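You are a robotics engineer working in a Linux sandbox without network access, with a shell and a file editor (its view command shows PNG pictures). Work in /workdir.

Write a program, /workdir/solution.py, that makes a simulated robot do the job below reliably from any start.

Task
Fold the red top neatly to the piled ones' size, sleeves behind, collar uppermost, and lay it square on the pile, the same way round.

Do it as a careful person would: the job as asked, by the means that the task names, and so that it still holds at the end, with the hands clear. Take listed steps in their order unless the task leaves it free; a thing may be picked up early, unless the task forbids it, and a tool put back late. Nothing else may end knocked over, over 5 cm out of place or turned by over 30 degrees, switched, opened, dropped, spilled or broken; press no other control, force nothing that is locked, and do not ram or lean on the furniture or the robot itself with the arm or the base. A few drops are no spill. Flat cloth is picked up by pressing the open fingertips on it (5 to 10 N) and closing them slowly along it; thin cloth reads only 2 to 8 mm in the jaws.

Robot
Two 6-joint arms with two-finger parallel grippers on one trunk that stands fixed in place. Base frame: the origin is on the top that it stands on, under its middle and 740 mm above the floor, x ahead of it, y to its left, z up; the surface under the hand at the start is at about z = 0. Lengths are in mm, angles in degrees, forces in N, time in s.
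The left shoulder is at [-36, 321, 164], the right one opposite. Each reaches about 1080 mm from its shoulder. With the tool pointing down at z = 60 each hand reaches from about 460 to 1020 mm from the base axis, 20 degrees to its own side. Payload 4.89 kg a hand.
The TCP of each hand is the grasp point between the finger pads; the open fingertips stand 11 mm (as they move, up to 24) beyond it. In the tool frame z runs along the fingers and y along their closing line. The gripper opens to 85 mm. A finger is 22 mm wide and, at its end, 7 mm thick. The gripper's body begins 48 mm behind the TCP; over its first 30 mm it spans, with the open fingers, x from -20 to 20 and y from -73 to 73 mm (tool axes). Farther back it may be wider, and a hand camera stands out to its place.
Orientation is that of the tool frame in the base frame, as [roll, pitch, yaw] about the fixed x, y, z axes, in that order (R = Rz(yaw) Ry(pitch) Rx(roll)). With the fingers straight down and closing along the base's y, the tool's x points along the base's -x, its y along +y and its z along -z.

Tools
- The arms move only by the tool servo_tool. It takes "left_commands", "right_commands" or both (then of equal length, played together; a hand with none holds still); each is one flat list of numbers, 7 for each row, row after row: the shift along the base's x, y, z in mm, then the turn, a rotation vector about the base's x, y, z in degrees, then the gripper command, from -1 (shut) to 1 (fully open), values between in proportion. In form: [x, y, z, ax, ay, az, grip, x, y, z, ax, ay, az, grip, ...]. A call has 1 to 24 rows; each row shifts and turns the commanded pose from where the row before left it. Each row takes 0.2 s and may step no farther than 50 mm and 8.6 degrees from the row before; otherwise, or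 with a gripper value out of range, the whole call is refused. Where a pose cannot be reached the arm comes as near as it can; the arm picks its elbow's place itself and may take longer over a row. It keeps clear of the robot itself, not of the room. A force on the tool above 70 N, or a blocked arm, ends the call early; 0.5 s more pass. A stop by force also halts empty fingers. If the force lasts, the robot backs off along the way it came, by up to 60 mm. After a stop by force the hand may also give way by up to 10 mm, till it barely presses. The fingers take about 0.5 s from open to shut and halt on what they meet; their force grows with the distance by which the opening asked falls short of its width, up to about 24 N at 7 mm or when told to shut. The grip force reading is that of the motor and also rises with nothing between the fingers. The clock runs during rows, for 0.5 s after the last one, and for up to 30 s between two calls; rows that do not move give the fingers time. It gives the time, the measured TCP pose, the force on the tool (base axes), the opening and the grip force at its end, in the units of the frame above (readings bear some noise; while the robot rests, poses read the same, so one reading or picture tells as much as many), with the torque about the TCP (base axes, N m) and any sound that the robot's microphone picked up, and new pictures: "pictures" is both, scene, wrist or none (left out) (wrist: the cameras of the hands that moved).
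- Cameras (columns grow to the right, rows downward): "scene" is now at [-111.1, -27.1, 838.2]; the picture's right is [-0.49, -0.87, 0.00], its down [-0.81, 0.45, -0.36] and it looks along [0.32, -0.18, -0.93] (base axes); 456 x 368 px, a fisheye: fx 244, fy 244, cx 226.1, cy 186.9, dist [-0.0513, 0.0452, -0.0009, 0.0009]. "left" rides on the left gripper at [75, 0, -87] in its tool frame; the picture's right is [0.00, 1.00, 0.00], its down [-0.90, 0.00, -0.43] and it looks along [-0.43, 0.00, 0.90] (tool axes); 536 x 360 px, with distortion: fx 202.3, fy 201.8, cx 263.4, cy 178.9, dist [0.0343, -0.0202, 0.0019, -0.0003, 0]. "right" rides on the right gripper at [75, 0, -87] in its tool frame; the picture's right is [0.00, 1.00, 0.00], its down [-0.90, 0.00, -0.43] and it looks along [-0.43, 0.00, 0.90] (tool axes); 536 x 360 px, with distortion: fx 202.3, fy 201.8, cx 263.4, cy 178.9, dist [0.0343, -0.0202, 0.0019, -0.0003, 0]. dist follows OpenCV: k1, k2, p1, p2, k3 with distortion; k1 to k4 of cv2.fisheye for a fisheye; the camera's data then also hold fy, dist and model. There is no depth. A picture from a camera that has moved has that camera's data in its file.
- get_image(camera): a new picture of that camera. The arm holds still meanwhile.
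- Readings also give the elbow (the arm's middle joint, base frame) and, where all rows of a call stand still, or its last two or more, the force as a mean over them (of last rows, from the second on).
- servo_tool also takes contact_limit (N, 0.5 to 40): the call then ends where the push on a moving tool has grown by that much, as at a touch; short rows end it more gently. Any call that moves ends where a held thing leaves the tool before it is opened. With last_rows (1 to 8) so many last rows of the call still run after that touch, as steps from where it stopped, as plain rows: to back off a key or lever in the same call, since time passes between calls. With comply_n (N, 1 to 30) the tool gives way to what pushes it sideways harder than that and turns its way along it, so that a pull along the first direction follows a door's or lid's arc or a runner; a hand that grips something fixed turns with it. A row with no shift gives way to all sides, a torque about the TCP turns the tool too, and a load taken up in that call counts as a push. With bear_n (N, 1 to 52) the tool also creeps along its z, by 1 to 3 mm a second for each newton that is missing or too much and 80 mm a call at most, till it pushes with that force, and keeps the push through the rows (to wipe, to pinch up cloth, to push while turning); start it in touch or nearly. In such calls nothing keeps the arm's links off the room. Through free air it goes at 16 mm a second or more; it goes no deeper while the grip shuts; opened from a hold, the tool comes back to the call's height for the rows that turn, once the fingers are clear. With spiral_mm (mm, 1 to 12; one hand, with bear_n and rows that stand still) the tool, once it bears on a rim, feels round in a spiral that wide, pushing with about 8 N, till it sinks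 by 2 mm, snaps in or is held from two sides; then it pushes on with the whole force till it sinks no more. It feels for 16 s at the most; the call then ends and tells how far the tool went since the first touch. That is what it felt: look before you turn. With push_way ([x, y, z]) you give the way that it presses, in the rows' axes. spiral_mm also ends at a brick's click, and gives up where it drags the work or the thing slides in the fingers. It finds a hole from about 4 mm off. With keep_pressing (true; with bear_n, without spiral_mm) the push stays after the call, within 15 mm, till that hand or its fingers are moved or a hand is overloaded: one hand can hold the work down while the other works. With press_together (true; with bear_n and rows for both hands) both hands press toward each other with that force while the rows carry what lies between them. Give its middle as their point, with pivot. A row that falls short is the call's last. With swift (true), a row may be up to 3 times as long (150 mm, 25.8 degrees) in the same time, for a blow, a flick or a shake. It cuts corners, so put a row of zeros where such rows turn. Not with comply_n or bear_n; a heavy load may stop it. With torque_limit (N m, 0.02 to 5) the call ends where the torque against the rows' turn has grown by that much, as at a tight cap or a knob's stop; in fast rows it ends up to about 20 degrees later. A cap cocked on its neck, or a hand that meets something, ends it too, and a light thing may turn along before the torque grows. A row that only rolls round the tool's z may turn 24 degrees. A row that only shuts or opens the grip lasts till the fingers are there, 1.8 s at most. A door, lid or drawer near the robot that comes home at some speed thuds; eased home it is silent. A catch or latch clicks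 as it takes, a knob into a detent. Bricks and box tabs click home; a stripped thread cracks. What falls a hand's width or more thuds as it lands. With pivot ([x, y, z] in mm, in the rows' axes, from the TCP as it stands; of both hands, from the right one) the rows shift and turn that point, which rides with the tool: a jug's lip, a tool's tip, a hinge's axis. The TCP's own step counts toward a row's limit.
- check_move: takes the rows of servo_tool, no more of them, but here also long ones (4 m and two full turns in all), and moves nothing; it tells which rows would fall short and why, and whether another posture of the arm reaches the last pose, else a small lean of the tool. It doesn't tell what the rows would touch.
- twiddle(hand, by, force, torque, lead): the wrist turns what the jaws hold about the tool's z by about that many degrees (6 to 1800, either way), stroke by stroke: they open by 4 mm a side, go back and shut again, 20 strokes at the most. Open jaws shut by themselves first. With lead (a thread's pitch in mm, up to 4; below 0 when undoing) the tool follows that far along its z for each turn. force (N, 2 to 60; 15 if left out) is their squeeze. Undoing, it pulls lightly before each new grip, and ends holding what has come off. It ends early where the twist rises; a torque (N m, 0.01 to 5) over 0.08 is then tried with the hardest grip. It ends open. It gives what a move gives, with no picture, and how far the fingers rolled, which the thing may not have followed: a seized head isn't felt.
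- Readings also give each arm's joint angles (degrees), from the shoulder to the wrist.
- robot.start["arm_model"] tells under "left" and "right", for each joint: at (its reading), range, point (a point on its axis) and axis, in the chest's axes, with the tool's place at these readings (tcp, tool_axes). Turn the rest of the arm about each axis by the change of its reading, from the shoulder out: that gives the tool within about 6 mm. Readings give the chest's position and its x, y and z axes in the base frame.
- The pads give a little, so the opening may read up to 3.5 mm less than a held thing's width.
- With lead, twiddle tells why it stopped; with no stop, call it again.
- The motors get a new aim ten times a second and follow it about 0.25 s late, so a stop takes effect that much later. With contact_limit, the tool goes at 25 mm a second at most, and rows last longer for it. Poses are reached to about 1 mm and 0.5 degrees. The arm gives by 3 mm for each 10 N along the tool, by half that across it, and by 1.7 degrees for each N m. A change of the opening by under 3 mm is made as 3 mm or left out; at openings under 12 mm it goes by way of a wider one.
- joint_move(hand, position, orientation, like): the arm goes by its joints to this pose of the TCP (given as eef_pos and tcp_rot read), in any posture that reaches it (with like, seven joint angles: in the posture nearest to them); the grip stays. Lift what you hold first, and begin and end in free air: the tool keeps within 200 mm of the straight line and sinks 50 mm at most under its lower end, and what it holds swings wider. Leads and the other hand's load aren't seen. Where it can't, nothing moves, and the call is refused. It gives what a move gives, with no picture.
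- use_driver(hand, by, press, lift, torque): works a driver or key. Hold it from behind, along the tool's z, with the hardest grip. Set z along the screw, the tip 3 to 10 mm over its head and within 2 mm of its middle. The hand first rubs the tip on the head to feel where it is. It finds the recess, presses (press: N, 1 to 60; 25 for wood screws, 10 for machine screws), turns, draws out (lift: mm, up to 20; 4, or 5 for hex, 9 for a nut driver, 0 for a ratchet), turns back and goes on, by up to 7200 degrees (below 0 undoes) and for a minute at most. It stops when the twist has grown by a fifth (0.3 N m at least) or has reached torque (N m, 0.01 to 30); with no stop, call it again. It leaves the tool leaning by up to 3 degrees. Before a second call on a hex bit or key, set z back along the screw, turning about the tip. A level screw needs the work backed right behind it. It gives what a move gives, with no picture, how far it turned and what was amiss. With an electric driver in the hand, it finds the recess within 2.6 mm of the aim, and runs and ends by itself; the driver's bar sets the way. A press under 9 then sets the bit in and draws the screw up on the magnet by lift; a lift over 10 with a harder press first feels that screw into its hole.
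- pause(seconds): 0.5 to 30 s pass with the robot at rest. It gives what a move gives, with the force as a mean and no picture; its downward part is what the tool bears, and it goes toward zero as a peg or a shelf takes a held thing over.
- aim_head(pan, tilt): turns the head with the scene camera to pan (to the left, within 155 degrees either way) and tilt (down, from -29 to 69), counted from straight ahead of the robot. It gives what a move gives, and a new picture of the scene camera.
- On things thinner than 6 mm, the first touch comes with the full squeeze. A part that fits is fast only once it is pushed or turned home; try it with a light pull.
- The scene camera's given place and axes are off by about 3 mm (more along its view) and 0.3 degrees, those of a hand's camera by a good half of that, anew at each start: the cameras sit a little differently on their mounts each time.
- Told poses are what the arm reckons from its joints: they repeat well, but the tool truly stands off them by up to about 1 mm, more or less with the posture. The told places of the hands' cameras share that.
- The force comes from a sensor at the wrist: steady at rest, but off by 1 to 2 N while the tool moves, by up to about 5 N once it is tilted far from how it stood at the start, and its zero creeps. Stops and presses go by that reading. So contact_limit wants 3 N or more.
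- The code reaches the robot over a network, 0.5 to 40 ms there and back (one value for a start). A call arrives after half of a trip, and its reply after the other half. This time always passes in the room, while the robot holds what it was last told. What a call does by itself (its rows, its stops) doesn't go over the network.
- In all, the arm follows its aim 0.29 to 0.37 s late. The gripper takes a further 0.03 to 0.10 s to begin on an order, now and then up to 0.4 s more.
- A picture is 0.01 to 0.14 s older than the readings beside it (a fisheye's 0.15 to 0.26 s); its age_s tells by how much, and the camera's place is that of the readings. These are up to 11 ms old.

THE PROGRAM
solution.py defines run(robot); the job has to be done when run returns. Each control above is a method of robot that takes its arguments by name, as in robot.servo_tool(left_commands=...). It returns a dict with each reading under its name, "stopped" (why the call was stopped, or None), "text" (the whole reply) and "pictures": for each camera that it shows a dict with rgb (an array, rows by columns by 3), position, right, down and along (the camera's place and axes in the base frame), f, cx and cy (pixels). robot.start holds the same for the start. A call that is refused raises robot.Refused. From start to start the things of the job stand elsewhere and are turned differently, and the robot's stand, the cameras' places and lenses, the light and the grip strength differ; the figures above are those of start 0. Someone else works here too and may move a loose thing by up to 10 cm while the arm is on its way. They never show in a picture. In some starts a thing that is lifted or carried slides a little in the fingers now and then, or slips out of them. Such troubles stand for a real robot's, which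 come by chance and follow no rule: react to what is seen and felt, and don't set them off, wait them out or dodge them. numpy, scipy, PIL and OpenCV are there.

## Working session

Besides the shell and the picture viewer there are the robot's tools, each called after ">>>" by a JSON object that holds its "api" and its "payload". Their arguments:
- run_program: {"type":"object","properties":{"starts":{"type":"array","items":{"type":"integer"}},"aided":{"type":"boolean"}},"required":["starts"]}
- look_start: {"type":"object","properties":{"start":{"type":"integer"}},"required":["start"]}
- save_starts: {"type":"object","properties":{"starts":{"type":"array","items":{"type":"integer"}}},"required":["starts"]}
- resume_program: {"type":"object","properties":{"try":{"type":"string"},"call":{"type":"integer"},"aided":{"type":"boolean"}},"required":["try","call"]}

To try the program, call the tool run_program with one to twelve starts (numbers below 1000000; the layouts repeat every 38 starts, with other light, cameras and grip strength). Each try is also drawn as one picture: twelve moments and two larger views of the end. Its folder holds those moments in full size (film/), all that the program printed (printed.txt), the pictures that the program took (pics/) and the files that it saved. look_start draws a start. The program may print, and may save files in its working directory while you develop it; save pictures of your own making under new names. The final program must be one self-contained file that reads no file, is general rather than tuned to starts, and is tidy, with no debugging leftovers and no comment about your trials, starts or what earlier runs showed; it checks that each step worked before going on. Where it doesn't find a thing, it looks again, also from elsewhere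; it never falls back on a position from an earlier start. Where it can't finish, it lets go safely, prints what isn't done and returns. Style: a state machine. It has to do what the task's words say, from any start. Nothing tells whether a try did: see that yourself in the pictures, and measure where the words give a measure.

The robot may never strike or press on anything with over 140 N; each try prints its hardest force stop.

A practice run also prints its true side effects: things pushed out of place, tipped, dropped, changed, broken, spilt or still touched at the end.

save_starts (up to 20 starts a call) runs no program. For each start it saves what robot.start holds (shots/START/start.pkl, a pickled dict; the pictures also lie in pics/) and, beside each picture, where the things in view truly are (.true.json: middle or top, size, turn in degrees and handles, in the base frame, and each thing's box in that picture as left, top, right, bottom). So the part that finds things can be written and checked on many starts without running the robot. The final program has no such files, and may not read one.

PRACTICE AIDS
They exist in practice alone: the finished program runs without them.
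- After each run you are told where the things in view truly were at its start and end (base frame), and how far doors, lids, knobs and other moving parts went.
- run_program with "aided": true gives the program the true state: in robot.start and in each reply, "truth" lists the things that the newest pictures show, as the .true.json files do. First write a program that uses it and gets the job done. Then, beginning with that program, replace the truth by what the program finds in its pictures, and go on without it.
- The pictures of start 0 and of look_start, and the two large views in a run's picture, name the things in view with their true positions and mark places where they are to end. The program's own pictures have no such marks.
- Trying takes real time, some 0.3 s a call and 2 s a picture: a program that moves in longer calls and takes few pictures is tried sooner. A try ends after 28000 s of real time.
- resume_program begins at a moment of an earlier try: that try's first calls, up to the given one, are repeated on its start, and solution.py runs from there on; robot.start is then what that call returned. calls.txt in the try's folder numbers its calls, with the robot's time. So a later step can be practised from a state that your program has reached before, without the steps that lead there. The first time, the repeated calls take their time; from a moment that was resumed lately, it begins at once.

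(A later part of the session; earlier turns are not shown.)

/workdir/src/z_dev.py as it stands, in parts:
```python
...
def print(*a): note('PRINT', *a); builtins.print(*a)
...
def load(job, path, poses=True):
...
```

View /workdir/dev/v.png

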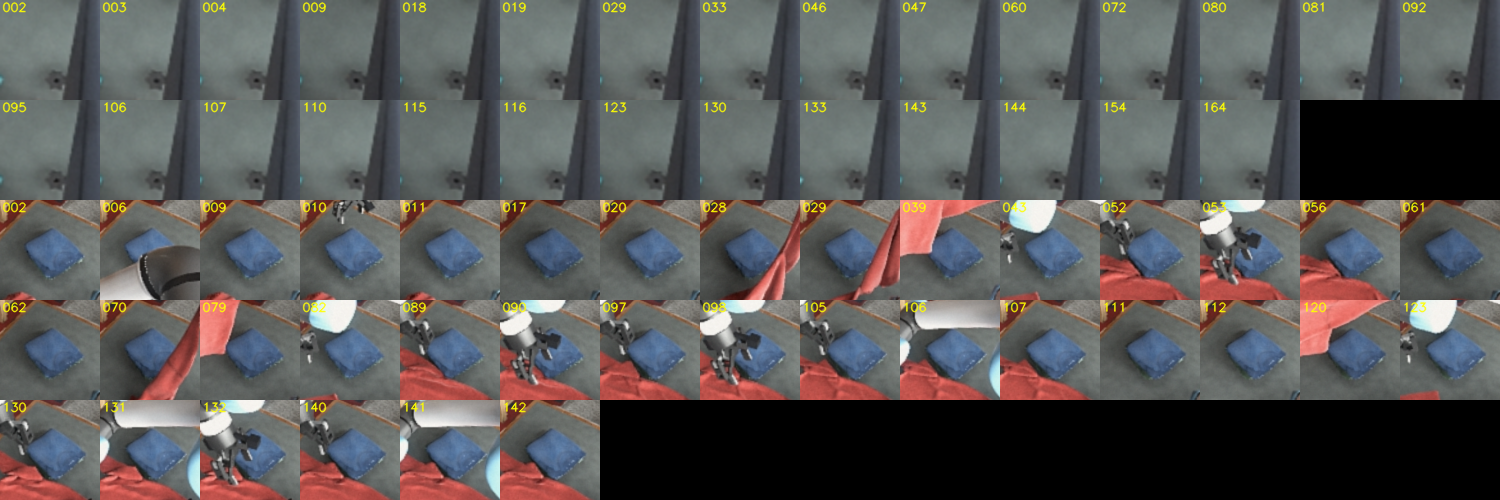

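```bash
cd /workdir; grep -v "^      T" runs/037_start66/log.txt | grep -B9 -A3 "79 N" | head -16 | tr -s ' ' | cut -c1-260; echo; grep -v "^      T" runs/037_start65/log.txt | grep -A9 "^hem \[ 124" | tr -s ' ' | cut -c1-230;  grep -h "^pile" runs/037_start6[56]/log.txt | cut -c1-200; python3 - <<'EOF'
import pickle,glob
import numpy as np
for f in sorted(glob.glob('/workdir/runs/037_start66/job_0*'))[8:14]:
    d=pickle.load(open(f,'rb')); print(f[-28:], {h:(np.round(w[1]['point']),np.round(w[1]['yaw']),np.round(w[1]['lean'])) for h,w in d[1].items()})
EOF
```

```text
#48 servo4 t=119.9 r=732 [450. 470. 352.] w41.9 f[ 0. -0. 1.] [ 200. -142. 294.] w85.1 f[ 0. -1. 0.]
hem [ 117. -288.] 58 271 1.4
 plans [('right+left', 596, -11), ('right+left', 608, -11), ('right+left', 621, -11)]
#49 servo8 t=127.1 r=742 [450. 470. 352.] w41.9 f[ 0. -0. 1.] [ 236. -352. 45.] w42.2 f[-4. 2. 0.]
 plan 89 -2 -1.6 body/shoulder left 12 13 [ 26. -219. 26.] [-8. 5.] [ 84. 29. 102. 137. 82. 51.]
#50 servo9 t=129.9 r=746 [ 23. -216. 50.] w41.9 f[0. 0. 0.] [ 236. -352. 45.] w42.2 f[-5. 2. 0.]
#51 servo4 t=131.9 r=759 [ 23. -217. 28.] w4.5 f[0. 2. 6.] [ 238. -353. 22.] w2.9 f[-4. 4. 7.]
 plan 596 -11 2.9 shoulder/body right 0 27 [ 219. -341. 0.] [ 55. -35.] [-29. 18. 137. 90. 93. 1.]
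#52 servo24 t=132.7 r=768 [ 24. -214. 33.] w4.5 f[ 1. 1. -0.] [ 239. -351. 34.] w2.6 f[-4. 2. -1.] left hand out of reach, approached as far as the arm can: row 1 (row 1: the arm would meet the robot's body; short by 8.0 mm and 5.0 degrees)
#53 servo23 t=133.8 r=776 [ 5. -254. 28.] w4.5 f[-0. 1. 5.] [ 222. -377. 21.] w2.6 f[-3. 2. 7.] stops so far: 1, the hardest at 79 N stopped in row 3 (right hand): the force on the tool passed its limit at 79 N (the readings are from after the stop); the comma
ASTRAY right 72 [ 233. -315. 9.] [11. 20.]
ASTRAY left 80 [ 33. -200. 9.] [38. 39.]
PRINT take_hem: a move was stopped: stopped in row 3 (right hand): the force on the tool passed its limit at 79 N (the readings are from after the stop); the commanded pose is now the measured one
STATE hang_again
STATE hand_over
#54 servo3 t=135.8 r=794 [ 1. -255. 245.] w0.0 f[0. 1. 0.] [ 221. -375. 21.] w2.6 f[-4. 2. 2.] stopped in row 3 (left hand): the held thing left the tool; the commanded pose is now the measured one

hem [ 124. -246.] 48 267 1.7
 pile shift [0. 0.]
 plans [('right+left', 113, 2), ('right+left', 125, 2), ('right+left', 138, 2)]
#76 servo10 t=204.5 r=1415 [ 48. -161. 48.] w42.6 f[-0. -0. -0.] [ 228. -326. 47.] w42.2 f[-1. -2. -3.]
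#77 servo4 t=206.7 r=1430 [ 49. -162. 27.] w3.0 f[ 1. -0. 6.] [ 230. -327. 24.] w3.0 f[-1. -1. -2.]
 plan 113 2 2.2 wrist-pole left 0 27 [ 48. -163. 0.] [ 0. -0.] [ 78. 27. 109. 135. 90. 36.]
#78 servo24 t=212.3 r=1474 [305. 200. 420.] w2.7 f[ 2. -2. -1.] [494. 51. 421.] w2.7 f[-2. 2. 0.]
#79 servo18 t=216.7 r=1509 [ 55. -144. 34.] w2.7 f[ 0. -1. 2.] [ 235. -285. 36.] w2.7 f[ 0. 1. -0.]
#80 servo7 t=219.0 r=1521 [ 41. -157. 143.] w60.0 f[-1. -2. 1.] [ 218. -290. 148.] w60.4 f[2. 2. 0.]
STATE read_face
pile Pile(frame=Frame(origin=([ 476., -218.]), heading=(205.96708132137792)), length=(204.199041852809), width=(199.1458578118361), height=50.0) 30.9
pile Pile(frame=Frame(origin=([ 446., -222.]), heading=(240.74294268203366)), length=(203.96634155534832), width=(201.34704113943724), height=50.0) 30.9
rt66/job_0093.1_take_hem.pkl {'left': (array([450., 470., 330.]), np.float64(360.0), array([0., 0.])), 'right': (array([274., -94., 360.]), np.float64(510.0), array([ 8., -0.]))}
rt66/job_0118.0_take_hem.pkl {'left': (array([450., 470., 330.]), np.float64(360.0), array([0., 0.])), 'right': (array([ 450., -470.,  330.]), np.float64(360.0), array([0., 0.]))}
t66/job_0133.8_hand_over.pkl {'left': (array([   8., -257.,    3.]), np.float64(327.0), array([-6., 10.])), 'right': (array([ 204., -365.,    1.]), np.float64(324.0), array([ 57., -36.]))}
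66/job_0133.8_hang_again.pkl {'left': (array([   8., -257.,    3.]), np.float64(327.0), array([-6., 10.])), 'right': (array([ 204., -365.,    1.]), np.float64(324.0), array([ 57., -36.]))}
t66/job_0135.8_hand_over.pkl {'left': (array([   9., -258.,  218.]), np.float64(327.0), array([-19.,   7.])), 'right': (array([ 204., -365.,    1.]), np.float64(324.0), array([ 57., -36.]))}
66/job_0135.8_hang_again.pkl {'left': (array([   9., -258.,  218.]), np.float64(327.0), array([-19.,   7.])), 'right': (array([ 204., -365.,    1.]), np.float64(324.0), array([ 57., -36.]))}
```

```bash
cd /workdir; wc -l src/*.py; cat dev/build.py; cat src/z_dev.py
```

```text
   455 src/a_base.py
   290 src/b_arms.py
   351 src/c_see.py
   754 src/d_job.py
   134 src/z_dev.py
  1984 total
import sys,re,glob
parts=sorted(glob.glob('/workdir/src/[a-y]_*.py')); s=''.join(open(f).read() for f in parts)
if len(sys.argv)>1 and sys.argv[1]=='final': s=''.join(l for l in s.splitlines(True) if not l.rstrip().endswith('#D'))
else: s+=open('/workdir/src/z_dev.py').read()
compile(s,'solution.py','exec'); open('/workdir/solution.py','w').write(s); print(len(s.splitlines()),'lines')


# ================= dev only
import os, re, time, builtins, traceback, json
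np.set_printoptions(precision=0, suppress=True, linewidth=250)
_log = open('log.txt', 'a')
_T = dict(t=0.0, real=time.time(), n=0, truth=None, snap=0)
def note(*a):
    builtins.print(*[re.sub(r'np\.float\d+|array', '', ('%.1f' % x if isinstance(x, (float, np.floating)) else str(x))) for x in a], file=_log, flush=True)
def print(*a): note('PRINT', *a); builtins.print(*a)
def _variant():
    m = re.search(r'(\d+)_start(\d+)', os.getcwd())
    if not m: return 0
    os.makedirs('/workdir/dev/var', exist_ok=True)
    return VARIANTS.get(int(m.group(2)), int(m.group(2)))
VARIANTS = {}
def snap(name, sheet, points=None):
    im = np.clip(sheet.rgb, 0, 255).astype(np.uint8)[:, :, ::-1].copy(); im[~sheet.seen] //= 2
    for p in (points if points is not None else []):
        a, c = sheet.frame.local(np.asarray(p)); cv2.circle(im, (int((c - sheet.across[0]) / sheet.step), int((a - sheet.along[0]) / sheet.step)), 3, (0, 255, 255), -1)
    _T['snap'] += 1
    base = 's%02d_%s' % (_T['snap'], name)
    cv2.imwrite(base + '.png', im[::-1, ::-1])
    np.savez_compressed(base + '.npz', tint=sheet.tint.astype(np.float16), rgb=sheet.rgb.astype(np.float16), seen=sheet.seen, on_table=sheet.on_table, along=sheet.along, across=sheet.across, frame=np.r_[sheet.frame.origin, sheet.frame.heading], truth=json.dumps(_T['truth']))
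def explain(arms, plan):
    if plan.gap > 5: return
    worst = (99,)
    L = {}
    for h in HANDS:
        ways = plan.ways.get(h, [arms.here[h]]); P = [w.pose() for w in ways]
        L[h] = posture(h, np.array([p[0] for p in P]), np.array([p[1] for p in P]))
    for h, ways in plan.ways.items():
        j, slack, links = L[h]; trunk = {n: np.float32(e)[:, :, None] for n, e in TRUNK.items()}
        G = {'joint': slack, 'room': arms.room.gap(h, j, links)}
        G.update({a + '-' + b: clearance(links, {**links, **trunk}, [(a, b)]) for a, b in SELF_PAIRS})
        G.update({a + '/' + b: clearance(links, L[OTHER[h]][2], [(a, b)], ARM_RADIUS) for a, b in ARM_PAIRS})
        for k, g in G.items():
            i = g.argmin()
            if g[i] < worst[0]: worst = (float(g[i]), k, h, int(i), len(g), ways[i].point, ways[i].lean, j[:, i])
    note('  plan', round(plan.cost), round(plan.gap), *worst)
def true_front(body):
    t = _T['truth']
    if not t: return 0
    c = np.array(t['own_corners']); d = body.axes[0]; e = (c[3] - c[2])[:2]
    return float(np.sign(d[0] * e[1] - d[1] * e[0]))
class TimeUp(Exception): pass
LIMIT = 345
VARIANT = -1
class _Proxy:
    def __init__(s, r): s.r = r; s.start = r.start; s.Refused = getattr(r, 'Refused', Exception)
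    def __getattr__(s, name):
        def call(**k):
            if _T['t'] > LIMIT: raise TimeUp()
            r = getattr(s.r, name)(**k); _T['n'] += 1; _T['t'] = r.get('time_s', _T['t'])
            if 'left_eef_pos' in r:
                ex = [l for l in r['text'].split('\n') if l and not re.match(r'(time_s|left_|right_|chest|head|(left|right) joints)', l)]
                ex = [l for l in ex if l != _T.get('ex')]
                for l in ex:
                    if 'hardest' in l: _T['ex'] = l
                rows = len(k.get('left_commands') or k.get('right_commands') or []) // 7
                note('#%d %s%d t=%.1f r=%d' % (_T['n'], name[:5], rows, r['time_s'], time.time() - _T['real']), *['%s w%.1f f%s' % (np.array(r[h + '_eef_pos']), r[h + '_width'], np.array(r[h + '_wrist_force'])) for h in HANDS], *ex)
            for t in r.get('truth') or []:
                if 'own_corners' in t:
                    _T['truth'] = t; note('      T', *[np.array(c) for c in t['own_corners']], 'neck', np.array(t['neck']), t['lies_open'])
            return r
        return call
import pickle
def keep(job, state):
    def plain(v):
        if isinstance(v, (Frame, Edge, Pile, Room, Way)): return (type(v).__name__, {k: plain(x) for k, x in v.__dict__.items()}, 0, 0, 0)
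        if isinstance(v, dict): return {k: plain(x) for k, x in v.items()}
        if isinstance(v, list): return [plain(x) for x in v]
        return v
    d = {k: v for k, v in job.__dict__.items() if k not in ('arms', 'view', 'places', 'survey')}
    pickle.dump(plain([d, job.arms.here, job.arms.holding, state.__name__]), open('job_%06.1f_%s.pkl' % (_T['t'], state.__name__), 'wb'))
def load(job, path, poses=True):
    def rich(v):
        if isinstance(v, tuple) and len(v) == 5 and isinstance(v[0], str): return globals()[v[0]](**rich(v[1]))
        if isinstance(v, dict): return {k: rich(x) for k, x in v.items()}
        if isinstance(v, list): return [rich(x) for x in v]
        return v
    import glob
    d, here, job.arms.holding, name = rich(pickle.load(open(sorted(glob.glob('/workdir/runs/' + path))[-1], 'rb')))
    if poses: job.arms.here = here
    job.__dict__.update(d); job.arms.room = job.room; job.places = Places(job.room)
    return getattr(job, name)
def shots(job, name, frame, height, size=130):
    sheet = job.close_view(frame, (-size, size), (-size - 1, size + 1), 2.3 * size, 1.0, height); snap(name, sheet); return sheet
def pat(job):
    global LIMIT
    arms, pile = job.arms, job.room.pile
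    LIMIT = _T['t'] + 100
    note('TOPZ', {k: v for k, v in _T['truth'].items() if k not in ('own_corners',)})
    if VARIANT in REDO:
        job.bundled = True
        job.survey = job.take_heap
        return job.run()
    spots = [(-65, 55), (-65, -55), (-20, 0)]
    ways = [Way(at(pile.frame.place(*s), pile.height + h), pile.frame.heading, LEVEL, 30, 30) for s in spots for h in (70, 22, 70)]
    plan = min((plan_tracks(job.room, {h: ways}, arms.links(OTHER[h]), (0, 180)) for h in HANDS), key=lambda p: p.cost)
    (hand, ways), = plan.ways.items()
    arms.travel({hand: ways[0]})
    ways = flipped(ways, arms.here[hand].yaw - ways[0].yaw)
    for i in range(len(spots)):
        arms.run({hand: ways[3 * i:3 * i + 2]})
        arms.run({hand: [ways[3 * i + 2]]}, 'both')
        note('TOPZ', spots[i], _T['truth'].get('top_z'))
    sheet = job.close_view(pile.frame, (-110, 110), (-111, 111), 380, 1.0, pile.height + 16)
    snap('final', sheet); job.flaws(sheet, pile.frame.heading)
    note('TOPZ', {k: v for k, v in _T['truth'].items() if k not in ('own_corners',)})
REDO = (61, 65)
LAYS = dict(A=(((400, 350, 35), (300, 275, 35), (65, 32, 40)), 9),
            B=(((385, 355, 35), (270, 300, 35), (155, 205, 35), (52, 45, 35)), 9),
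            C=(((385, 355, 35), (270, 300, 35), (155, 205, 35), (52, 45, 35)), 3),
            D=(((370, 355, 35), (240, 290, 35), (120, 190, 35), (38, 45, 35)), 9))
_T['lay'] = 'A'; _T['lays'] = 0
def more_lays():
    _T['lays'] += 1
    _T['lay'] = 'ABCD'[(VARIANT + _T['lays']) % 4] if _T['lays'] < 4 else 'B'
    if _T['lays'] > 4 and _T['t'] < 260: globals()['LIMIT'] = max(LIMIT, _T['t'] + 140)
    return _T['lays'] < 4
def run(robot):
    global VARIANT
    VARIANT = _variant(); _T['lay'] = 'ABCD'[VARIANT % 4]
    try:
        job = Job(_Proxy(robot))
        if robot.start['time_s'] > 5:
            _T['t'] = robot.start['time_s']; globals()['LIMIT'] = 1e9
            exec(open('/workdir/dev/exp.py').read(), globals()); experiment(job)
        else:
            job.run()
            if _T['truth']: pat(job)
    except TimeUp: note('TIME UP')
    except Exception: note(traceback.format_exc()); builtins.print('EXC')
```

```bash
cd /workdir; cat src/a_base.py src/b_arms.py
```

```text
"""Fold the red top and lay it on the pile.

The top is shaken out by hanging it from its cuffs and then from its hem, and laid
face down. Its sides and sleeves are folded in, its upper half is folded over the
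lower, and it is carried to the pile by the fold. Lengths are in mm and angles in
degrees, in the base frame.
"""
import contextlib
import functools
import itertools
from dataclasses import dataclass, field, replace

import cv2
import numpy as np
from scipy import ndimage
from scipy.spatial.transform import Rotation

# The top, lying flat.
BODY_LENGTH, HEM_WIDTH, COLLAR_WIDTH = 415.0, 283.0, 100.0

LEFT, RIGHT = 'left', 'right'
HANDS = (LEFT, RIGHT)
SIDE = {LEFT: 1, RIGHT: -1}
OTHER = {LEFT: RIGHT, RIGHT: LEFT}


class Setback(Exception):
    """A step did not work."""


class NoRoom(Setback):
    """A move was not begun because the arms have no room for it."""


class Miss(Setback):
    """A pinch caught no cloth."""


class Slip(Setback):
    """A hand lost the cloth."""


# ---------------------------------------------------------------- plane geometry

def toward(angle):
    return np.array([np.cos(np.radians(angle)), np.sin(np.radians(angle))])


def heading(vector):
    return float(np.degrees(np.arctan2(vector[1], vector[0])))


def wrap(angle, near=0.0, period=360.0):
    return (angle - near + period / 2) % period - period / 2 + near


def length(vector):
    return np.linalg.norm(vector, axis=-1)


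def at(xy, z):
    return np.array([xy[0], xy[1], z], float)


@dataclass
class Frame:
    """Axes on the table: `along` the heading and `across` it, to the left."""
    origin: np.ndarray
    heading: float

    @property
    def axes(self):
        return np.array([toward(self.heading), toward(self.heading + 90)])

    def place(self, along, across=0.0):
        return self.origin + np.stack(np.broadcast_arrays(along, across), -1) @ self.axes

    def local(self, xy):
        return (np.asarray(xy)[..., :2] - self.origin) @ self.axes.T

    def moved(self, along=0.0, across=0.0, turn=0.0):
        return Frame(self.place(along, across), self.heading + turn)


# ---------------------------------------------------------------- model of the robot

ARM_BASE = np.array([60.0, 420.0, 164.0])
SHOULDER_SWEEP, FREE_PAN = 218.0, 150.0
UPPER_ARM, FOREARM, WRIST_LINK, TOOL_LENGTH = 425.0, 392.0, 100.0, 242.0
RADIUS = dict(fingers=32, body=56, flange=52, camera=32, wrist=60, knuckle=60, forearm=55,
              elbow=75, upper=78, shoulder=88, base=92, pole=28, foot=45)
ARM_RADIUS = dict(RADIUS, fingers=29, body=53, camera=27, knuckle=63, upper=94, shoulder=100)  # arm to arm
TRUNK = dict(pole=((0, 0, 100), (-160, 0, 800)), foot=((-45, 0, 60), (45, 0, 60)))
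HAND_PARTS = ('fingers', 'body', 'flange', 'camera', 'wrist', 'knuckle')
SELF_PAIRS = (list(itertools.product(HAND_PARTS, ('upper', 'shoulder', 'base')))
              + list(itertools.product(('fingers', 'body', 'camera'), ('forearm',)))
              + list(itertools.product(HAND_PARTS + ('forearm', 'elbow', 'upper'), ('pole',)))
              + list(itertools.product(HAND_PARTS, ('foot',))))
ARM_PAIRS = (list(itertools.product(HAND_PARTS + ('forearm', 'elbow'), repeat=2))
             + list(itertools.product(HAND_PARTS + ('forearm',), ('upper', 'shoulder', 'base')))
             + list(itertools.product(('upper', 'shoulder'), HAND_PARTS + ('forearm',))))


def finger_reach(width):
    """How far the fingertips stand beyond the TCP at this opening."""
    return np.sqrt(57.5 ** 2 - (width / 2 - 5) ** 2) - 33.2


def tool_turn(yaw, leans):
    """Fingers down and closing across `yaw`, the wrist then tipped toward each lean."""
    leans = np.atleast_2d(leans)
    tip = Rotation.from_rotvec(np.c_[-leans[:, 1], leans[:, 0], 0 * leans[:, 0]], degrees=True)
    return tip.as_matrix() @ Rotation.from_euler('yz', [180, yaw], degrees=True).as_matrix()


def tcp_for(point, turns, width, standoff=0.0):
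    """The TCP that puts the lowest corner of the fingertips at the height of `point`."""
    tcp = point - turns[..., 2] * (finger_reach(width) + standoff)
    tcp[..., 2] += 11 * abs(turns[..., 2, 0]) + (width / 2 + 3) * abs(turns[..., 2, 1])
    return tcp


def dot(a, b):
    return a[0] * b[0] + a[1] * b[1] + a[2] * b[2]


def link_distance(one, two):
    u, v, w = one[1] - one[0], two[1] - two[0], one[0] - two[0]
    uu, uv, vv, uw, vw = dot(u, u), dot(u, v), dot(v, v), dot(u, w), dot(v, w)
    s = np.clip((uv * vw - vv * uw) / np.maximum(uu * vv - uv * uv, 1), 0, 1)
    t = np.clip((uv * s + vw) / vv, 0, 1)
    s = np.clip((uv * t - uw) / uu, 0, 1)
    gap = w + s * u - t * v
    return np.sqrt(dot(gap, gap))


def posture(hand, tcps, turns):
    """Joint angles, room left in the joints (mm) and link segments for many tool poses."""
    mirror = np.array([[1], [SIDE[hand]], [1]], np.float32)
    tcp, x, z = (v.T.astype(np.float32) * mirror for v in (tcps, turns[:, :, 0], turns[:, :, 2]))
    base, up = ARM_BASE.astype(np.float32)[:, None], np.float32([[0], [0], [1]])
    wrist = tcp - TOOL_LENGTH * z
    radius = np.hypot(*(wrist - base)[:2])
    pan = -np.arctan2(wrist[1] - base[1], wrist[0] - base[0]) - np.arcsin(134 / np.maximum(radius, 134))
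    ahead = np.array([np.cos(pan), -np.sin(pan), 0 * pan])
    outward = np.array([np.sin(pan), np.cos(pan), 0 * pan])
    link = np.cross(z, outward, axis=0)
    sine = np.sqrt(dot(link, link))
    link = link / (sine + 1e-6)
    knuckle = wrist - WRIST_LINK * link
    far, high = dot(knuckle - base, ahead), knuckle[2] - base[2]
    span = np.hypot(far, high)
    bend = np.arccos(np.clip((span ** 2 - UPPER_ARM ** 2 - FOREARM ** 2) / (2 * UPPER_ARM * FOREARM), -1, 1))
    lift = np.arctan2(far, high) - np.arctan2(FOREARM * np.sin(bend), UPPER_ARM + FOREARM * np.cos(bend))
    elbow = base + UPPER_ARM * (np.sin(lift) * ahead + np.cos(lift) * up)
    joints = np.degrees([pan, lift, bend, np.arctan2(link[2], dot(link, ahead)) + lift + bend,
                         np.arctan2(sine, dot(z, outward)),
                         np.arctan2(dot(np.cross(link, x, axis=0), z), -dot(link, x))])
    joints[3] = wrap(joints[3], 103)
    room = np.min([radius - 160, UPPER_ARM + FOREARM - 5 - span, 3 * (160 - joints[2]),
                   3 * (joints[1] + 90), 3 * (165 - abs(joints[3] - 103)),
                   3 * (78 - abs(joints[4] - 90)), 3 * (174 - abs(joints[5]))], 0)
    camera, shoulder, hub = tcp + 75 * x, base - 138 * outward, base + 0 * tcp
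    links = dict(fingers=(tcp + 15 * z, tcp - 50 * z), body=(tcp - 60 * z, tcp - 130 * z),
                 flange=(tcp - 170 * z, wrist), camera=(camera - 87 * z, camera - 95 * z),
                 wrist=(wrist, knuckle), knuckle=(knuckle, knuckle + 127 * outward),
                 forearm=(knuckle + 127 * outward, elbow - 7 * outward),
                 elbow=(elbow - 138 * outward, elbow - 7 * outward),
                 upper=(shoulder, elbow - 138 * outward), shoulder=(hub, shoulder),
                 base=(hub, hub * (1 - up)))
    return joints, room, {name: np.array(ends) * mirror for name, ends in links.items()}


def clearance(one, two, pairs, radius=RADIUS, enough=40.0):
    """The least gap between the given pairs of links; gaps wider than `enough` are not told apart."""
    boxes = [{name: (ends.min((0, 2)), ends.max((0, 2))) for name, ends in links.items()} for links in (one, two)]
    gap = np.full(one['wrist'].shape[-1], enough)
    for a, b in pairs:
        apart = np.maximum(boxes[0][a][0] - boxes[1][b][1], boxes[1][b][0] - boxes[0][a][1])
        if length(np.maximum(apart, 0)) < radius[a] + radius[b] + enough:
            gap = np.minimum(gap, link_distance(one[a], two[b]) - radius[a] - radius[b])
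    return gap


# ---------------------------------------------------------------- the room

@dataclass
class Edge:
    """An edge of the table; `normal` points off it."""
    normal: np.ndarray
    offset: float
    walled: bool = False

    def inside(self, xy):
        return self.offset - np.asarray(xy) @ self.normal


@dataclass
class Pile:
    """The top of the pile; the frame's heading runs from the fold to the collar."""
    frame: Frame
    length: float
    width: float
    height: float

    def distance(self, xy):
        beyond = abs(self.frame.local(xy)) - [self.length / 2, self.width / 2]
        return length(np.maximum(beyond, 0)) + np.minimum(beyond.max(-1), 0)


@dataclass
class Room:
    edges: list = field(default_factory=list)
    pile: Pile = None
    pan_limit: dict = field(default_factory=lambda: dict.fromkeys(HANDS, FREE_PAN))

    def on_table(self, xy):
        return np.min([edge.inside(xy) for edge in self.edges], 0)

    def off_robot(self, xy):
        xy = np.asarray(xy)
        foot = np.hypot(xy[..., 0] - np.clip(xy[..., 0], -45, 45), xy[..., 1]) - RADIUS['foot']
        return np.minimum(foot, np.hypot(xy[..., 0] - ARM_BASE[0], abs(xy[..., 1]) - ARM_BASE[1]) - 85)

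    def free(self, xy):
        """Distance from a place on the table to whatever bounds the work space."""
        return np.min([self.on_table(xy), self.off_robot(xy), self.pile.distance(xy), 400 - abs(xy[..., 1])], 0)

    def gap(self, hand, joints, links, fingertips=()):
        gaps = [4 * (self.pan_limit[hand] - joints[0])]
        if self.pile is not None:
            gaps += [2 * np.maximum(self.pile.distance(tip) - 14, tip[:, 2] - self.pile.height + 5) for tip in fingertips]
        for name, radius in (('body', 28), ('flange', 48), ('camera', 26), ('wrist', 58), ('knuckle', 58)):
            for end in links[name]:
                gap = end[2] - radius
                if self.pile is not None:
                    beside = np.maximum(self.pile.distance(end[:2].T), 0)
                    gap = np.minimum(gap, np.hypot(beside, np.maximum(end[2] - self.pile.height, 0)) - radius)
                gaps.append(gap)
        for edge in self.edges:
            if edge.walled:
                gaps += [edge.inside(links[name][1][:2].T) + 25 - RADIUS[name]
                         for name in HAND_PARTS + ('elbow', 'upper')]
        return np.min(gaps, 0)


# ---------------------------------------------------------------- motion planning

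LEVEL, FREE, ANY = 'level', 'free', 'any'
LEAN_GRID = np.array([(7.5 * i + 3.75 * (j % 2), 6.5 * j) for i in range(-12, 13) for j in range(-13, 14)])
LEAN_GRID = LEAN_GRID[length(LEAN_GRID) < 84]


@dataclass
class Way:
    """A waypoint of the fingertips. The planner picks the wrist's lean: with the closing
    line LEVEL, moderately FREE, or ANY, and near the `liked` one; a vector fixes it. With a
    standoff the fingers point at the place from that far away. No rows: a point passed on the way.
    In a pinch the hand moves by `slide` as it shuts."""
    point: np.ndarray
    yaw: float
    lean: object = FREE
    width: float = 0.0
    speed: float = 48.0
    rows: int = 1
    standoff: float = 0.0
    liked: object = None
    slide: object = (0.0, 0.0)

    def pose(self):
        turn = tool_turn(self.yaw, self.lean)[0]
        return tcp_for(self.point, turn, self.width, self.standoff), turn

    def raised(self, height, **changes):
        return replace(self, point=self.point + [0, 0, height], **changes)

    def leans(self):
        if not isinstance(self.lean, str):
            return np.atleast_2d(self.lean).astype(float)
        if self.lean == LEVEL:
            return np.arange(-60, 66, 5)[:, None] * toward(self.yaw)
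        return LEAN_GRID if self.lean == ANY else LEAN_GRID[length(LEAN_GRID) < 62]


def refine(tracks, spacing=90.0, turn=30.0):
    """Add waypoints, in step for both hands, so that none lies far from the one before."""
    fine = {hand: [ways[0]] for hand, ways in tracks.items()}
    for i in range(1, len(next(iter(tracks.values())))):
        legs = {hand: ways[i - 1:i + 1] for hand, ways in tracks.items()}
        parts = int(np.ceil(max(max(length(b.point - a.point) / spacing, abs(b.yaw - a.yaw) / turn, 1)
                                for a, b in legs.values())))
        for hand, (a, b) in legs.items():
            lean = ANY if any(isinstance(w.lean, str) and w.lean == ANY for w in (a, b)) else FREE
            fine[hand] += [Way(a.point + (b.point - a.point) * f, a.yaw + (b.yaw - a.yaw) * f, lean,
                               b.width, b.speed, 0)
                           for f in np.arange(1, parts) / parts] + [b]
    return fine


def tightness(gap):
    return (np.maximum(22 - gap, 0) / 8) ** 2 + 30 * np.maximum(4 - gap, 0) ** 0.5


class Track:
    """All the leans that one hand may take along its waypoints, and what each costs."""

    def __init__(self, room, hand, ways):
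        self.hand, self.ways = hand, ways
        leans = [way.leans() for way in ways]
        turns = [tool_turn(way.yaw, lean) for way, lean in zip(ways, leans)]
        tcps = np.concatenate([tcp_for(way.point, turn, way.width, way.standoff)
                               for way, turn in zip(ways, turns)])
        stage = np.repeat(np.arange(len(ways)), [len(lean) for lean in leans])
        strain = np.concatenate([length(lean) / 40 if way.liked is None else length(lean - way.liked) / 14
                                 for way, lean in zip(ways, leans)])
        leans, turns = np.concatenate(leans), np.concatenate(turns)
        joints, slack, links = posture(hand, tcps, turns)
        trunk = {name: np.float32(ends)[:, :, None] for name, ends in TRUNK.items()}
        widths = np.array([way.width for way in ways], float)[stage, None]
        fingertips = [tcps + finger_reach(widths) * turns[..., 2] + sign * (widths / 2 + 4) * turns[..., 1]
                      for sign in (1, -1)]
        room_gap = room.gap(hand, joints, links, fingertips)
        gap = np.min([slack, room_gap, clearance(links, {**links, **trunk}, SELF_PAIRS)], 0)
        best = np.array([gap[stage == i].max() for i in range(len(ways))])
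        keep = gap >= np.minimum(best[stage] - 20, 0)
        self.stage, self.leans, self.gap, self.joints = stage[keep], leans[keep], gap[keep], joints.T[keep]
        self.links, self.room_gap = {name: ends[..., keep] for name, ends in links.items()}, room_gap[keep]
        self.cost = strain[keep] ** 2 + 2 * turns[keep, 2, 1] ** 2 + tightness(self.gap)
        self.groups = [np.flatnonzero(self.stage == i) for i in range(len(ways))]

    def steps(self):
        return [self.step_cost(a, b) for a, b in zip(self.groups, self.groups[1:])]

    def step_cost(self, a, b):
        tip = ((self.leans[a, None] - self.leans[b]) ** 2).sum(-1)
        jump = abs(self.joints[a, None, 3::2] - self.joints[b, 3::2]).max(-1)
        return tip / 200 + np.maximum(jump - 60, 0) ** 2 / 20

    def solve(self, rival=None):
        """The cheapest choice of leans, given the other arm's links at each waypoint."""
        cost, gap = self.cost, self.gap
        if rival is not None:
            stage = np.minimum(self.stage, rival['wrist'].shape[-1] - 1)
            apart = clearance(self.links, {name: ends[..., stage] for name, ends in rival.items()}, ARM_PAIRS, ARM_RADIUS)
< truncated lines 346-454 >
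...e = min(rated, key=lambda option: option[0])
        return frame, cost


# ---------------------------------------------------------------- moving the hands

OPEN, FAST = 85.0, 120.0
TRAVEL_HEIGHT, HOVER = 115.0, 26.0
HOLDS = 0.6  # a wider opening of shut fingers means that they hold cloth


def way_of(tcp, turn, width):
    """The waypoint that stands for a tool pose."""
    back = -turn[:, 2]
    lean = np.degrees(np.arccos(np.clip(back[2], -1, 1))) * toward(heading(back))
    upright = tool_turn(0, lean)[0].T @ turn
    return Way(tcp - tcp_for(np.zeros(3), turn, width), -heading(upright[:, 0]), lean, width)


def blend(ways, times, time):
    """The tool pose and opening at a moment of a planned path."""
    point, yaw, lean, width = (np.array([np.interp(time, times, column) for column in np.atleast_2d(values.T)])
                               for values in (np.array([getattr(way, name) for way in ways], float)
                                              for name in ('point', 'yaw', 'lean', 'width')))
    return (*Way(point, yaw[0], lean, width[0]).pose(), width[0])


def step_between(one, two):
    return np.r_[two[0] - one[0], Rotation.from_matrix(two[1] @ one[1].T).as_rotvec(degrees=True)]


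def rows_needed(step, speed):
    return max(length(step[:3]) / speed, length(step[3:]) / (8.4 * max(1, speed / 48)))


def sample(paths):
    """Rows of servo_tool along the planned paths of one or both hands."""
    lead = next(iter(paths.values()))
    poses = {hand: [way.pose() for way in ways] for hand, ways in paths.items()}
    times = np.cumsum([0] + [max(rows_needed(step_between(*p[i - 1:i + 1]), lead[i].speed) + 1e-6
                                 for p in poses.values()) for i in range(1, len(lead))])
    stops = [0] + [i for i in range(1, len(lead)) if lead[i].rows or i == len(lead) - 1]
    rows = {hand: [] for hand in paths}
    for start, end in zip(stops, stops[1:]):
        for count in itertools.count(max(lead[end].rows, int(np.ceil(times[end] - times[start] - 0.15)), 1)):
            part = {}
            for hand, ways in paths.items():
                marks = [blend(ways, times, t) for t in np.linspace(times[start], times[end], count + 1)]
                part[hand] = [np.r_[step_between(a, b), b[2] / 42.5 - 1] for a, b in zip(marks, marks[1:])]
            if all(rows_needed(row[:6], 146) <= 1 for new in part.values() for row in new):
                break
        for hand in paths:
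            rows[hand] += part[hand]
    return rows


class Arms:
    """Plans and plays moves, and keeps the commanded poses and the newest readings."""

    def __init__(self, robot, room):
        self.robot, self.room = robot, room
        self.reading, self.pictures = robot.start, {}
        self.here, self.holding = {}, set()
        for hand in HANDS:
            self.settle(hand, min(self.opening(hand), OPEN))

    def opening(self, hand):
        return self.reading[hand + '_width']

    def tension(self, way):
        """The pull between the hands, the left one lying that way from the right."""
        return np.subtract(self.reading['right_wrist_force'], self.reading['left_wrist_force'])[:2] @ way / 2

    def measured(self, hand):
        return (np.array(self.reading[hand + '_eef_pos'], float),
                Rotation.from_euler('xyz', self.reading[hand + '_tcp_rot'], degrees=True).as_matrix())

    def settle(self, hand, width):
        """Go on from where the hand really is."""
        way = way_of(*self.measured(hand), width)
        self.here[hand] = replace(way, yaw=wrap(way.yaw, self.here.get(hand, way).yaw))

    def links(self, hand):
        tcp, turn = self.here[hand].pose()
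        return posture(hand, tcp[None], turn[None])[2]

    def plan_on(self, tracks):
        """Plan from where the hands are."""
        idle = [self.links(hand) for hand in HANDS if hand not in tracks]
        return plan_tracks(self.room, refine({hand: [self.here[hand], *ways] for hand, ways in tracks.items()}), *idle)

    def play(self, paths, pictures=None):
        """Move through waypoints with fixed leans. Tells why the move was stopped, if it was."""
        self.holding -= {hand for hand, ways in paths.items() if ways[-1].width}
        rows = sample({hand: [self.here[hand], *ways] for hand, ways in paths.items()})
        count = len(next(iter(rows.values())))
        for first in range(0, count, 24):
            call = {hand + '_commands': np.ravel(part[first:first + 24]).tolist() for hand, part in rows.items()}
            if any(rows_needed(row[:6], 48) > 1.01 for part in rows.values() for row in part[first:first + 24]):
                call['swift'] = True
            if pictures and first + 24 >= count:
                call['pictures'] = pictures
            try:
                self.reading = self.robot.servo_tool(**call)
            except self.robot.Refused as refusal:
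                for hand in paths:
                    self.settle(hand, self.here[hand].width)
                return str(refusal)
            self.pictures = self.reading.get('pictures') or {}
            if self.reading['stopped']:
                break
        stopped = self.reading['stopped']
        for hand, ways in paths.items():
            self.here[hand] = replace(ways[-1], rows=1, liked=None, slide=(0, 0))
            astray = length(self.measured(hand)[0] - ways[-1].pose()[0])
            if self.reading['stopped'] or astray > 15:
                note('ASTRAY', hand, round(astray), ways[-1].point, ways[-1].lean)  #D
                self.settle(hand, ways[-1].width)
                stopped = stopped or 'the arm fell short'
        if any(self.opening(hand) < HOLDS for hand in self.holding):
            self.holding = {hand for hand in self.holding if self.opening(hand) >= HOLDS}
            raise Slip('the cloth slipped out of the fingers')
        return stopped

    def run(self, paths, pictures=None):
        stopped = self.play(paths, pictures)
        if stopped:
            raise Setback(f'a move was stopped: {stopped}')

    def follow(self, plan, pictures=None):
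        explain(self, plan)  #D
        if plan.gap < -14:
            raise NoRoom('there is no room for a move')
        self.run({hand: ways[1:] for hand, ways in plan.ways.items()}, pictures)

    def carry(self, tracks, pictures=None):
        self.follow(self.plan_on(tracks), pictures)

    def routes(self, hand, goal, detour):
        """Ways to a goal through free air: up, across and down, turning either way round."""
        start = self.here[hand]
        rise, arrive = (way.raised(max(TRAVEL_HEIGHT - way.point[2], 0), lean=ANY, width=goal.width,
                                   speed=FAST, rows=0, liked=None) for way in (start, goal))
        arrive = arrive if arrive.point[2] > goal.point[2] else replace(arrive, lean=goal.lean)
        near = wrap(goal.yaw, start.yaw)
        for yaw in (near, near - np.copysign(360, near - start.yaw)):
            middle = (rise.point + arrive.point) / 2 if detour is None else detour * [1, SIDE[hand], 1]
            yield [replace(rise, width=start.width),
                   Way(middle, (start.yaw + yaw) / 2, ANY, goal.width, FAST, 0),
                   replace(arrive, yaw=yaw), replace(goal, yaw=yaw, speed=FAST if goal.point[2] > 80 else 50, rows=1)]

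    def route(self, goals):
        best = None
        for detour in (None, np.array([480.0, 260.0, 330.0])):
            tracks = {}
            for hand, goal in goals.items():
                options = []
                for ways in self.routes(hand, goal, detour):
                    plan = plan_tracks(self.room, refine({hand: [self.here[hand], *ways]}))
                    options.append((plan.cost, ways))
                    if plan.gap > 0:
                        break
                tracks[hand] = min(options, key=lambda option: option[0])[1]
            plan = self.plan_on(tracks)
            best = plan if best is None or plan.cost < best.cost else best
            if best.sound:
                break
        return best

    def travel_alone(self, hand, goal, pictures=None):
        """The robot keeps clear of itself, so a tight route is worth a try if it spares the room."""
        plan = self.route({hand: goal})
        explain(self, plan)  #D
        if plan.room_gap < -14 or plan.gap < -60 or self.play({hand: plan.ways[hand][1:]}, pictures):
            raise NoRoom(f'the {hand} hand finds no way')

    def travel(self, goals, pictures=None):
        """Bring empty hands to their goals, one after the other if they would meet."""
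        order = list(goals)
        if len(goals) > 1:
            plan = self.route(goals)
            if plan.gap > 4 and not self.play({hand: ways[1:] for hand, ways in plan.ways.items()}, pictures):
                return
            order.sort(key=lambda hand: self.route({hand: goals[hand]}).cost)
            with contextlib.suppress(NoRoom):
                self.travel_alone(order[0], goals[order[0]])
                del order[0]
        for hand in reversed(order):
            self.travel_alone(hand, goals[hand], pictures)

    def rest(self, hand):
        return Way(np.array([450.0, 470.0 * SIDE[hand], 330.0]), 0.0, (0.0, 0.0), self.here[hand].width)

    def idle_links(self, hand):
        """Where an arm will be while the other works: at rest, unless it holds cloth."""
        tcp, turn = (self.here[hand] if hand in self.holding else self.rest(hand)).pose()
        return posture(hand, tcp[None], turn[None])[2]

    def park(self, hands=HANDS, pictures=None):
        goals = {hand: self.rest(hand) for hand in hands if length(self.here[hand].point - self.rest(hand).point) > 10}
        if goals:
            self.travel(goals, pictures)
        else:
            self.pictures = {}

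    def retreat(self, hand):
        """Bring an empty hand to rest; by its joints if it is boxed in."""
        try:
            self.park([hand])
        except NoRoom:
            tcp, turn = self.rest(hand).pose()
            with contextlib.suppress(self.robot.Refused):
                self.reading, self.pictures = self.robot.joint_move(
                    hand=hand, position=tcp.tolist(),
                    orientation=Rotation.from_matrix(turn).as_euler('xyz', degrees=True).tolist(),
                    like=np.insert(posture(hand, tcp[None], turn[None])[0][:, 0], 2, 0).tolist()), {}
            self.settle(hand, self.here[hand].width)

    def view(self, hand, point, distance, yaw):
        """A pose from which the hand's camera has a point in the middle of its free view, and by how much
        its line of sight passes that arm's shoulder."""
        goals = [Way(point + at((77 - distance / 6) * toward(way), 0), way, FREE, OPEN, standoff=distance - 100)
                 for way in (yaw, yaw + 180)]
        plan = min((plan_tracks(self.room, {hand: [goal]}, self.idle_links(OTHER[hand])) for goal in goals),
                   key=lambda plan: plan.cost)
        sight = np.array([plan.links['camera'][0], point[:, None]])
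        gap = min(link_distance(sight, plan.links[part])[0] - RADIUS[part] for part in ('shoulder', 'upper'))
        note('   sight', hand, gap, plan.cost)  #D
        return way_of(*plan.ways[hand][0].pose(), OPEN), gap if plan.sound else -np.inf

    def pinch(self, approaches):
        """Come down on the cloth with open fingertips and shut them; an approach is a planned pose above a grip and the grip."""
        grips = {hand: grip for hand, (_, grip) in approaches.items()}
        idle = {hand: self.rest(hand) for hand in HANDS if hand not in grips and hand not in self.holding}
        self.travel({**idle, **{hand: above for hand, (above, _) in approaches.items()}})
        sliding = any(np.any(way.slide) for way in grips.values())
        stages = ((0, 1), (0, 1), (0.5, 1), (1, 0.5), (1, 0)) if sliding else ((0, 1), (0, 1), (0, 1), (0, 0))
        paths = {}
        for hand, way in grips.items():
            self.here[hand] = replace(self.here[hand], yaw=way.yaw)
            paths[hand] = [Way(way.point + moved * at(way.slide, 0), way.yaw, way.lean, share * way.width)
                           for moved, share in stages]
        self.run(paths)
        if min(self.opening(hand) for hand in grips) < HOLDS:
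            self.release(grips)
            raise Miss('a pinch caught no cloth')
        self.holding |= set(grips)

    def pinch_for(self, options, flips=(0, 180)):
        """Pinch at the start of the best of several sets of tracks, given with an extra cost; gives its plan."""
        rated = []
        for tracks, extra in options:
            idle = [self.idle_links(hand) for hand in HANDS if hand not in tracks]
            tracks = {hand: [ways[0].raised(TRAVEL_HEIGHT, lean=FREE), ways[0].raised(HOVER), *ways]
                      for hand, ways in tracks.items()}
            plan = plan_tracks(self.room, refine(tracks), *idle, flips=flips)
            rated.append((plan.cost + extra, plan))
            if plan.gap > 4 and not idle:
                break
        note('   plans', [('+'.join(p.ways), round(c), round(p.gap)) for c, p in rated])  #D
        for _, plan in sorted((option for option in rated if option[1].gap > -14), key=lambda option: option[0])[:3]:
            with contextlib.suppress(NoRoom):
                self.pinch(plan.part(1, 3).ways)
                return plan.part(2, None)
        explain(self, min(rated, key=lambda option: option[0])[1])  #D
        raise NoRoom('the cloth lies out of reach')

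    def pinch_any(self, options, flips=(0, 180, 25, -25)):
        """Pinch at the best of (hand, grip, extra cost); tells which hand did."""
        hand, = self.pinch_for((({hand: [grip]}, extra) for hand, grip, extra in options), flips).ways
        return hand

    def release(self, hands, width=30.0, steps=((0, 30), (0, 80)), way=(0, 0)):
        """Open a little, draw the fingers out by steps of so far along `way` and so far up, and open wide in the last."""
        tracks = {}
        for hand in hands:
            opened = replace(self.here[hand], width=width, speed=48, liked=np.array(self.here[hand].lean))
            tracks[hand] = [opened.raised(0.5), opened.raised(0.5)] + [
                replace(opened, point=opened.point + at(far * np.array(way), high), lean=ANY, rows=0, speed=25 + high / 2)
                for far, high in steps]
            tracks[hand][-1] = replace(tracks[hand][-1], liked=None, width=max(width, 60))
        if self.play({hand: ways[1:] for hand, ways in self.plan_on(tracks).ways.items()}):
            for hand in hands:
                self.retreat(hand)

    def look(self, camera):
        if camera not in self.pictures:
            self.pictures = {**self.pictures, **self.robot.get_image(camera=camera)['pictures']}
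        return self.pictures[camera]

    def aim_head(self, pan, tilt):
        self.pictures = self.robot.aim_head(pan=pan, tilt=tilt)['pictures']
```

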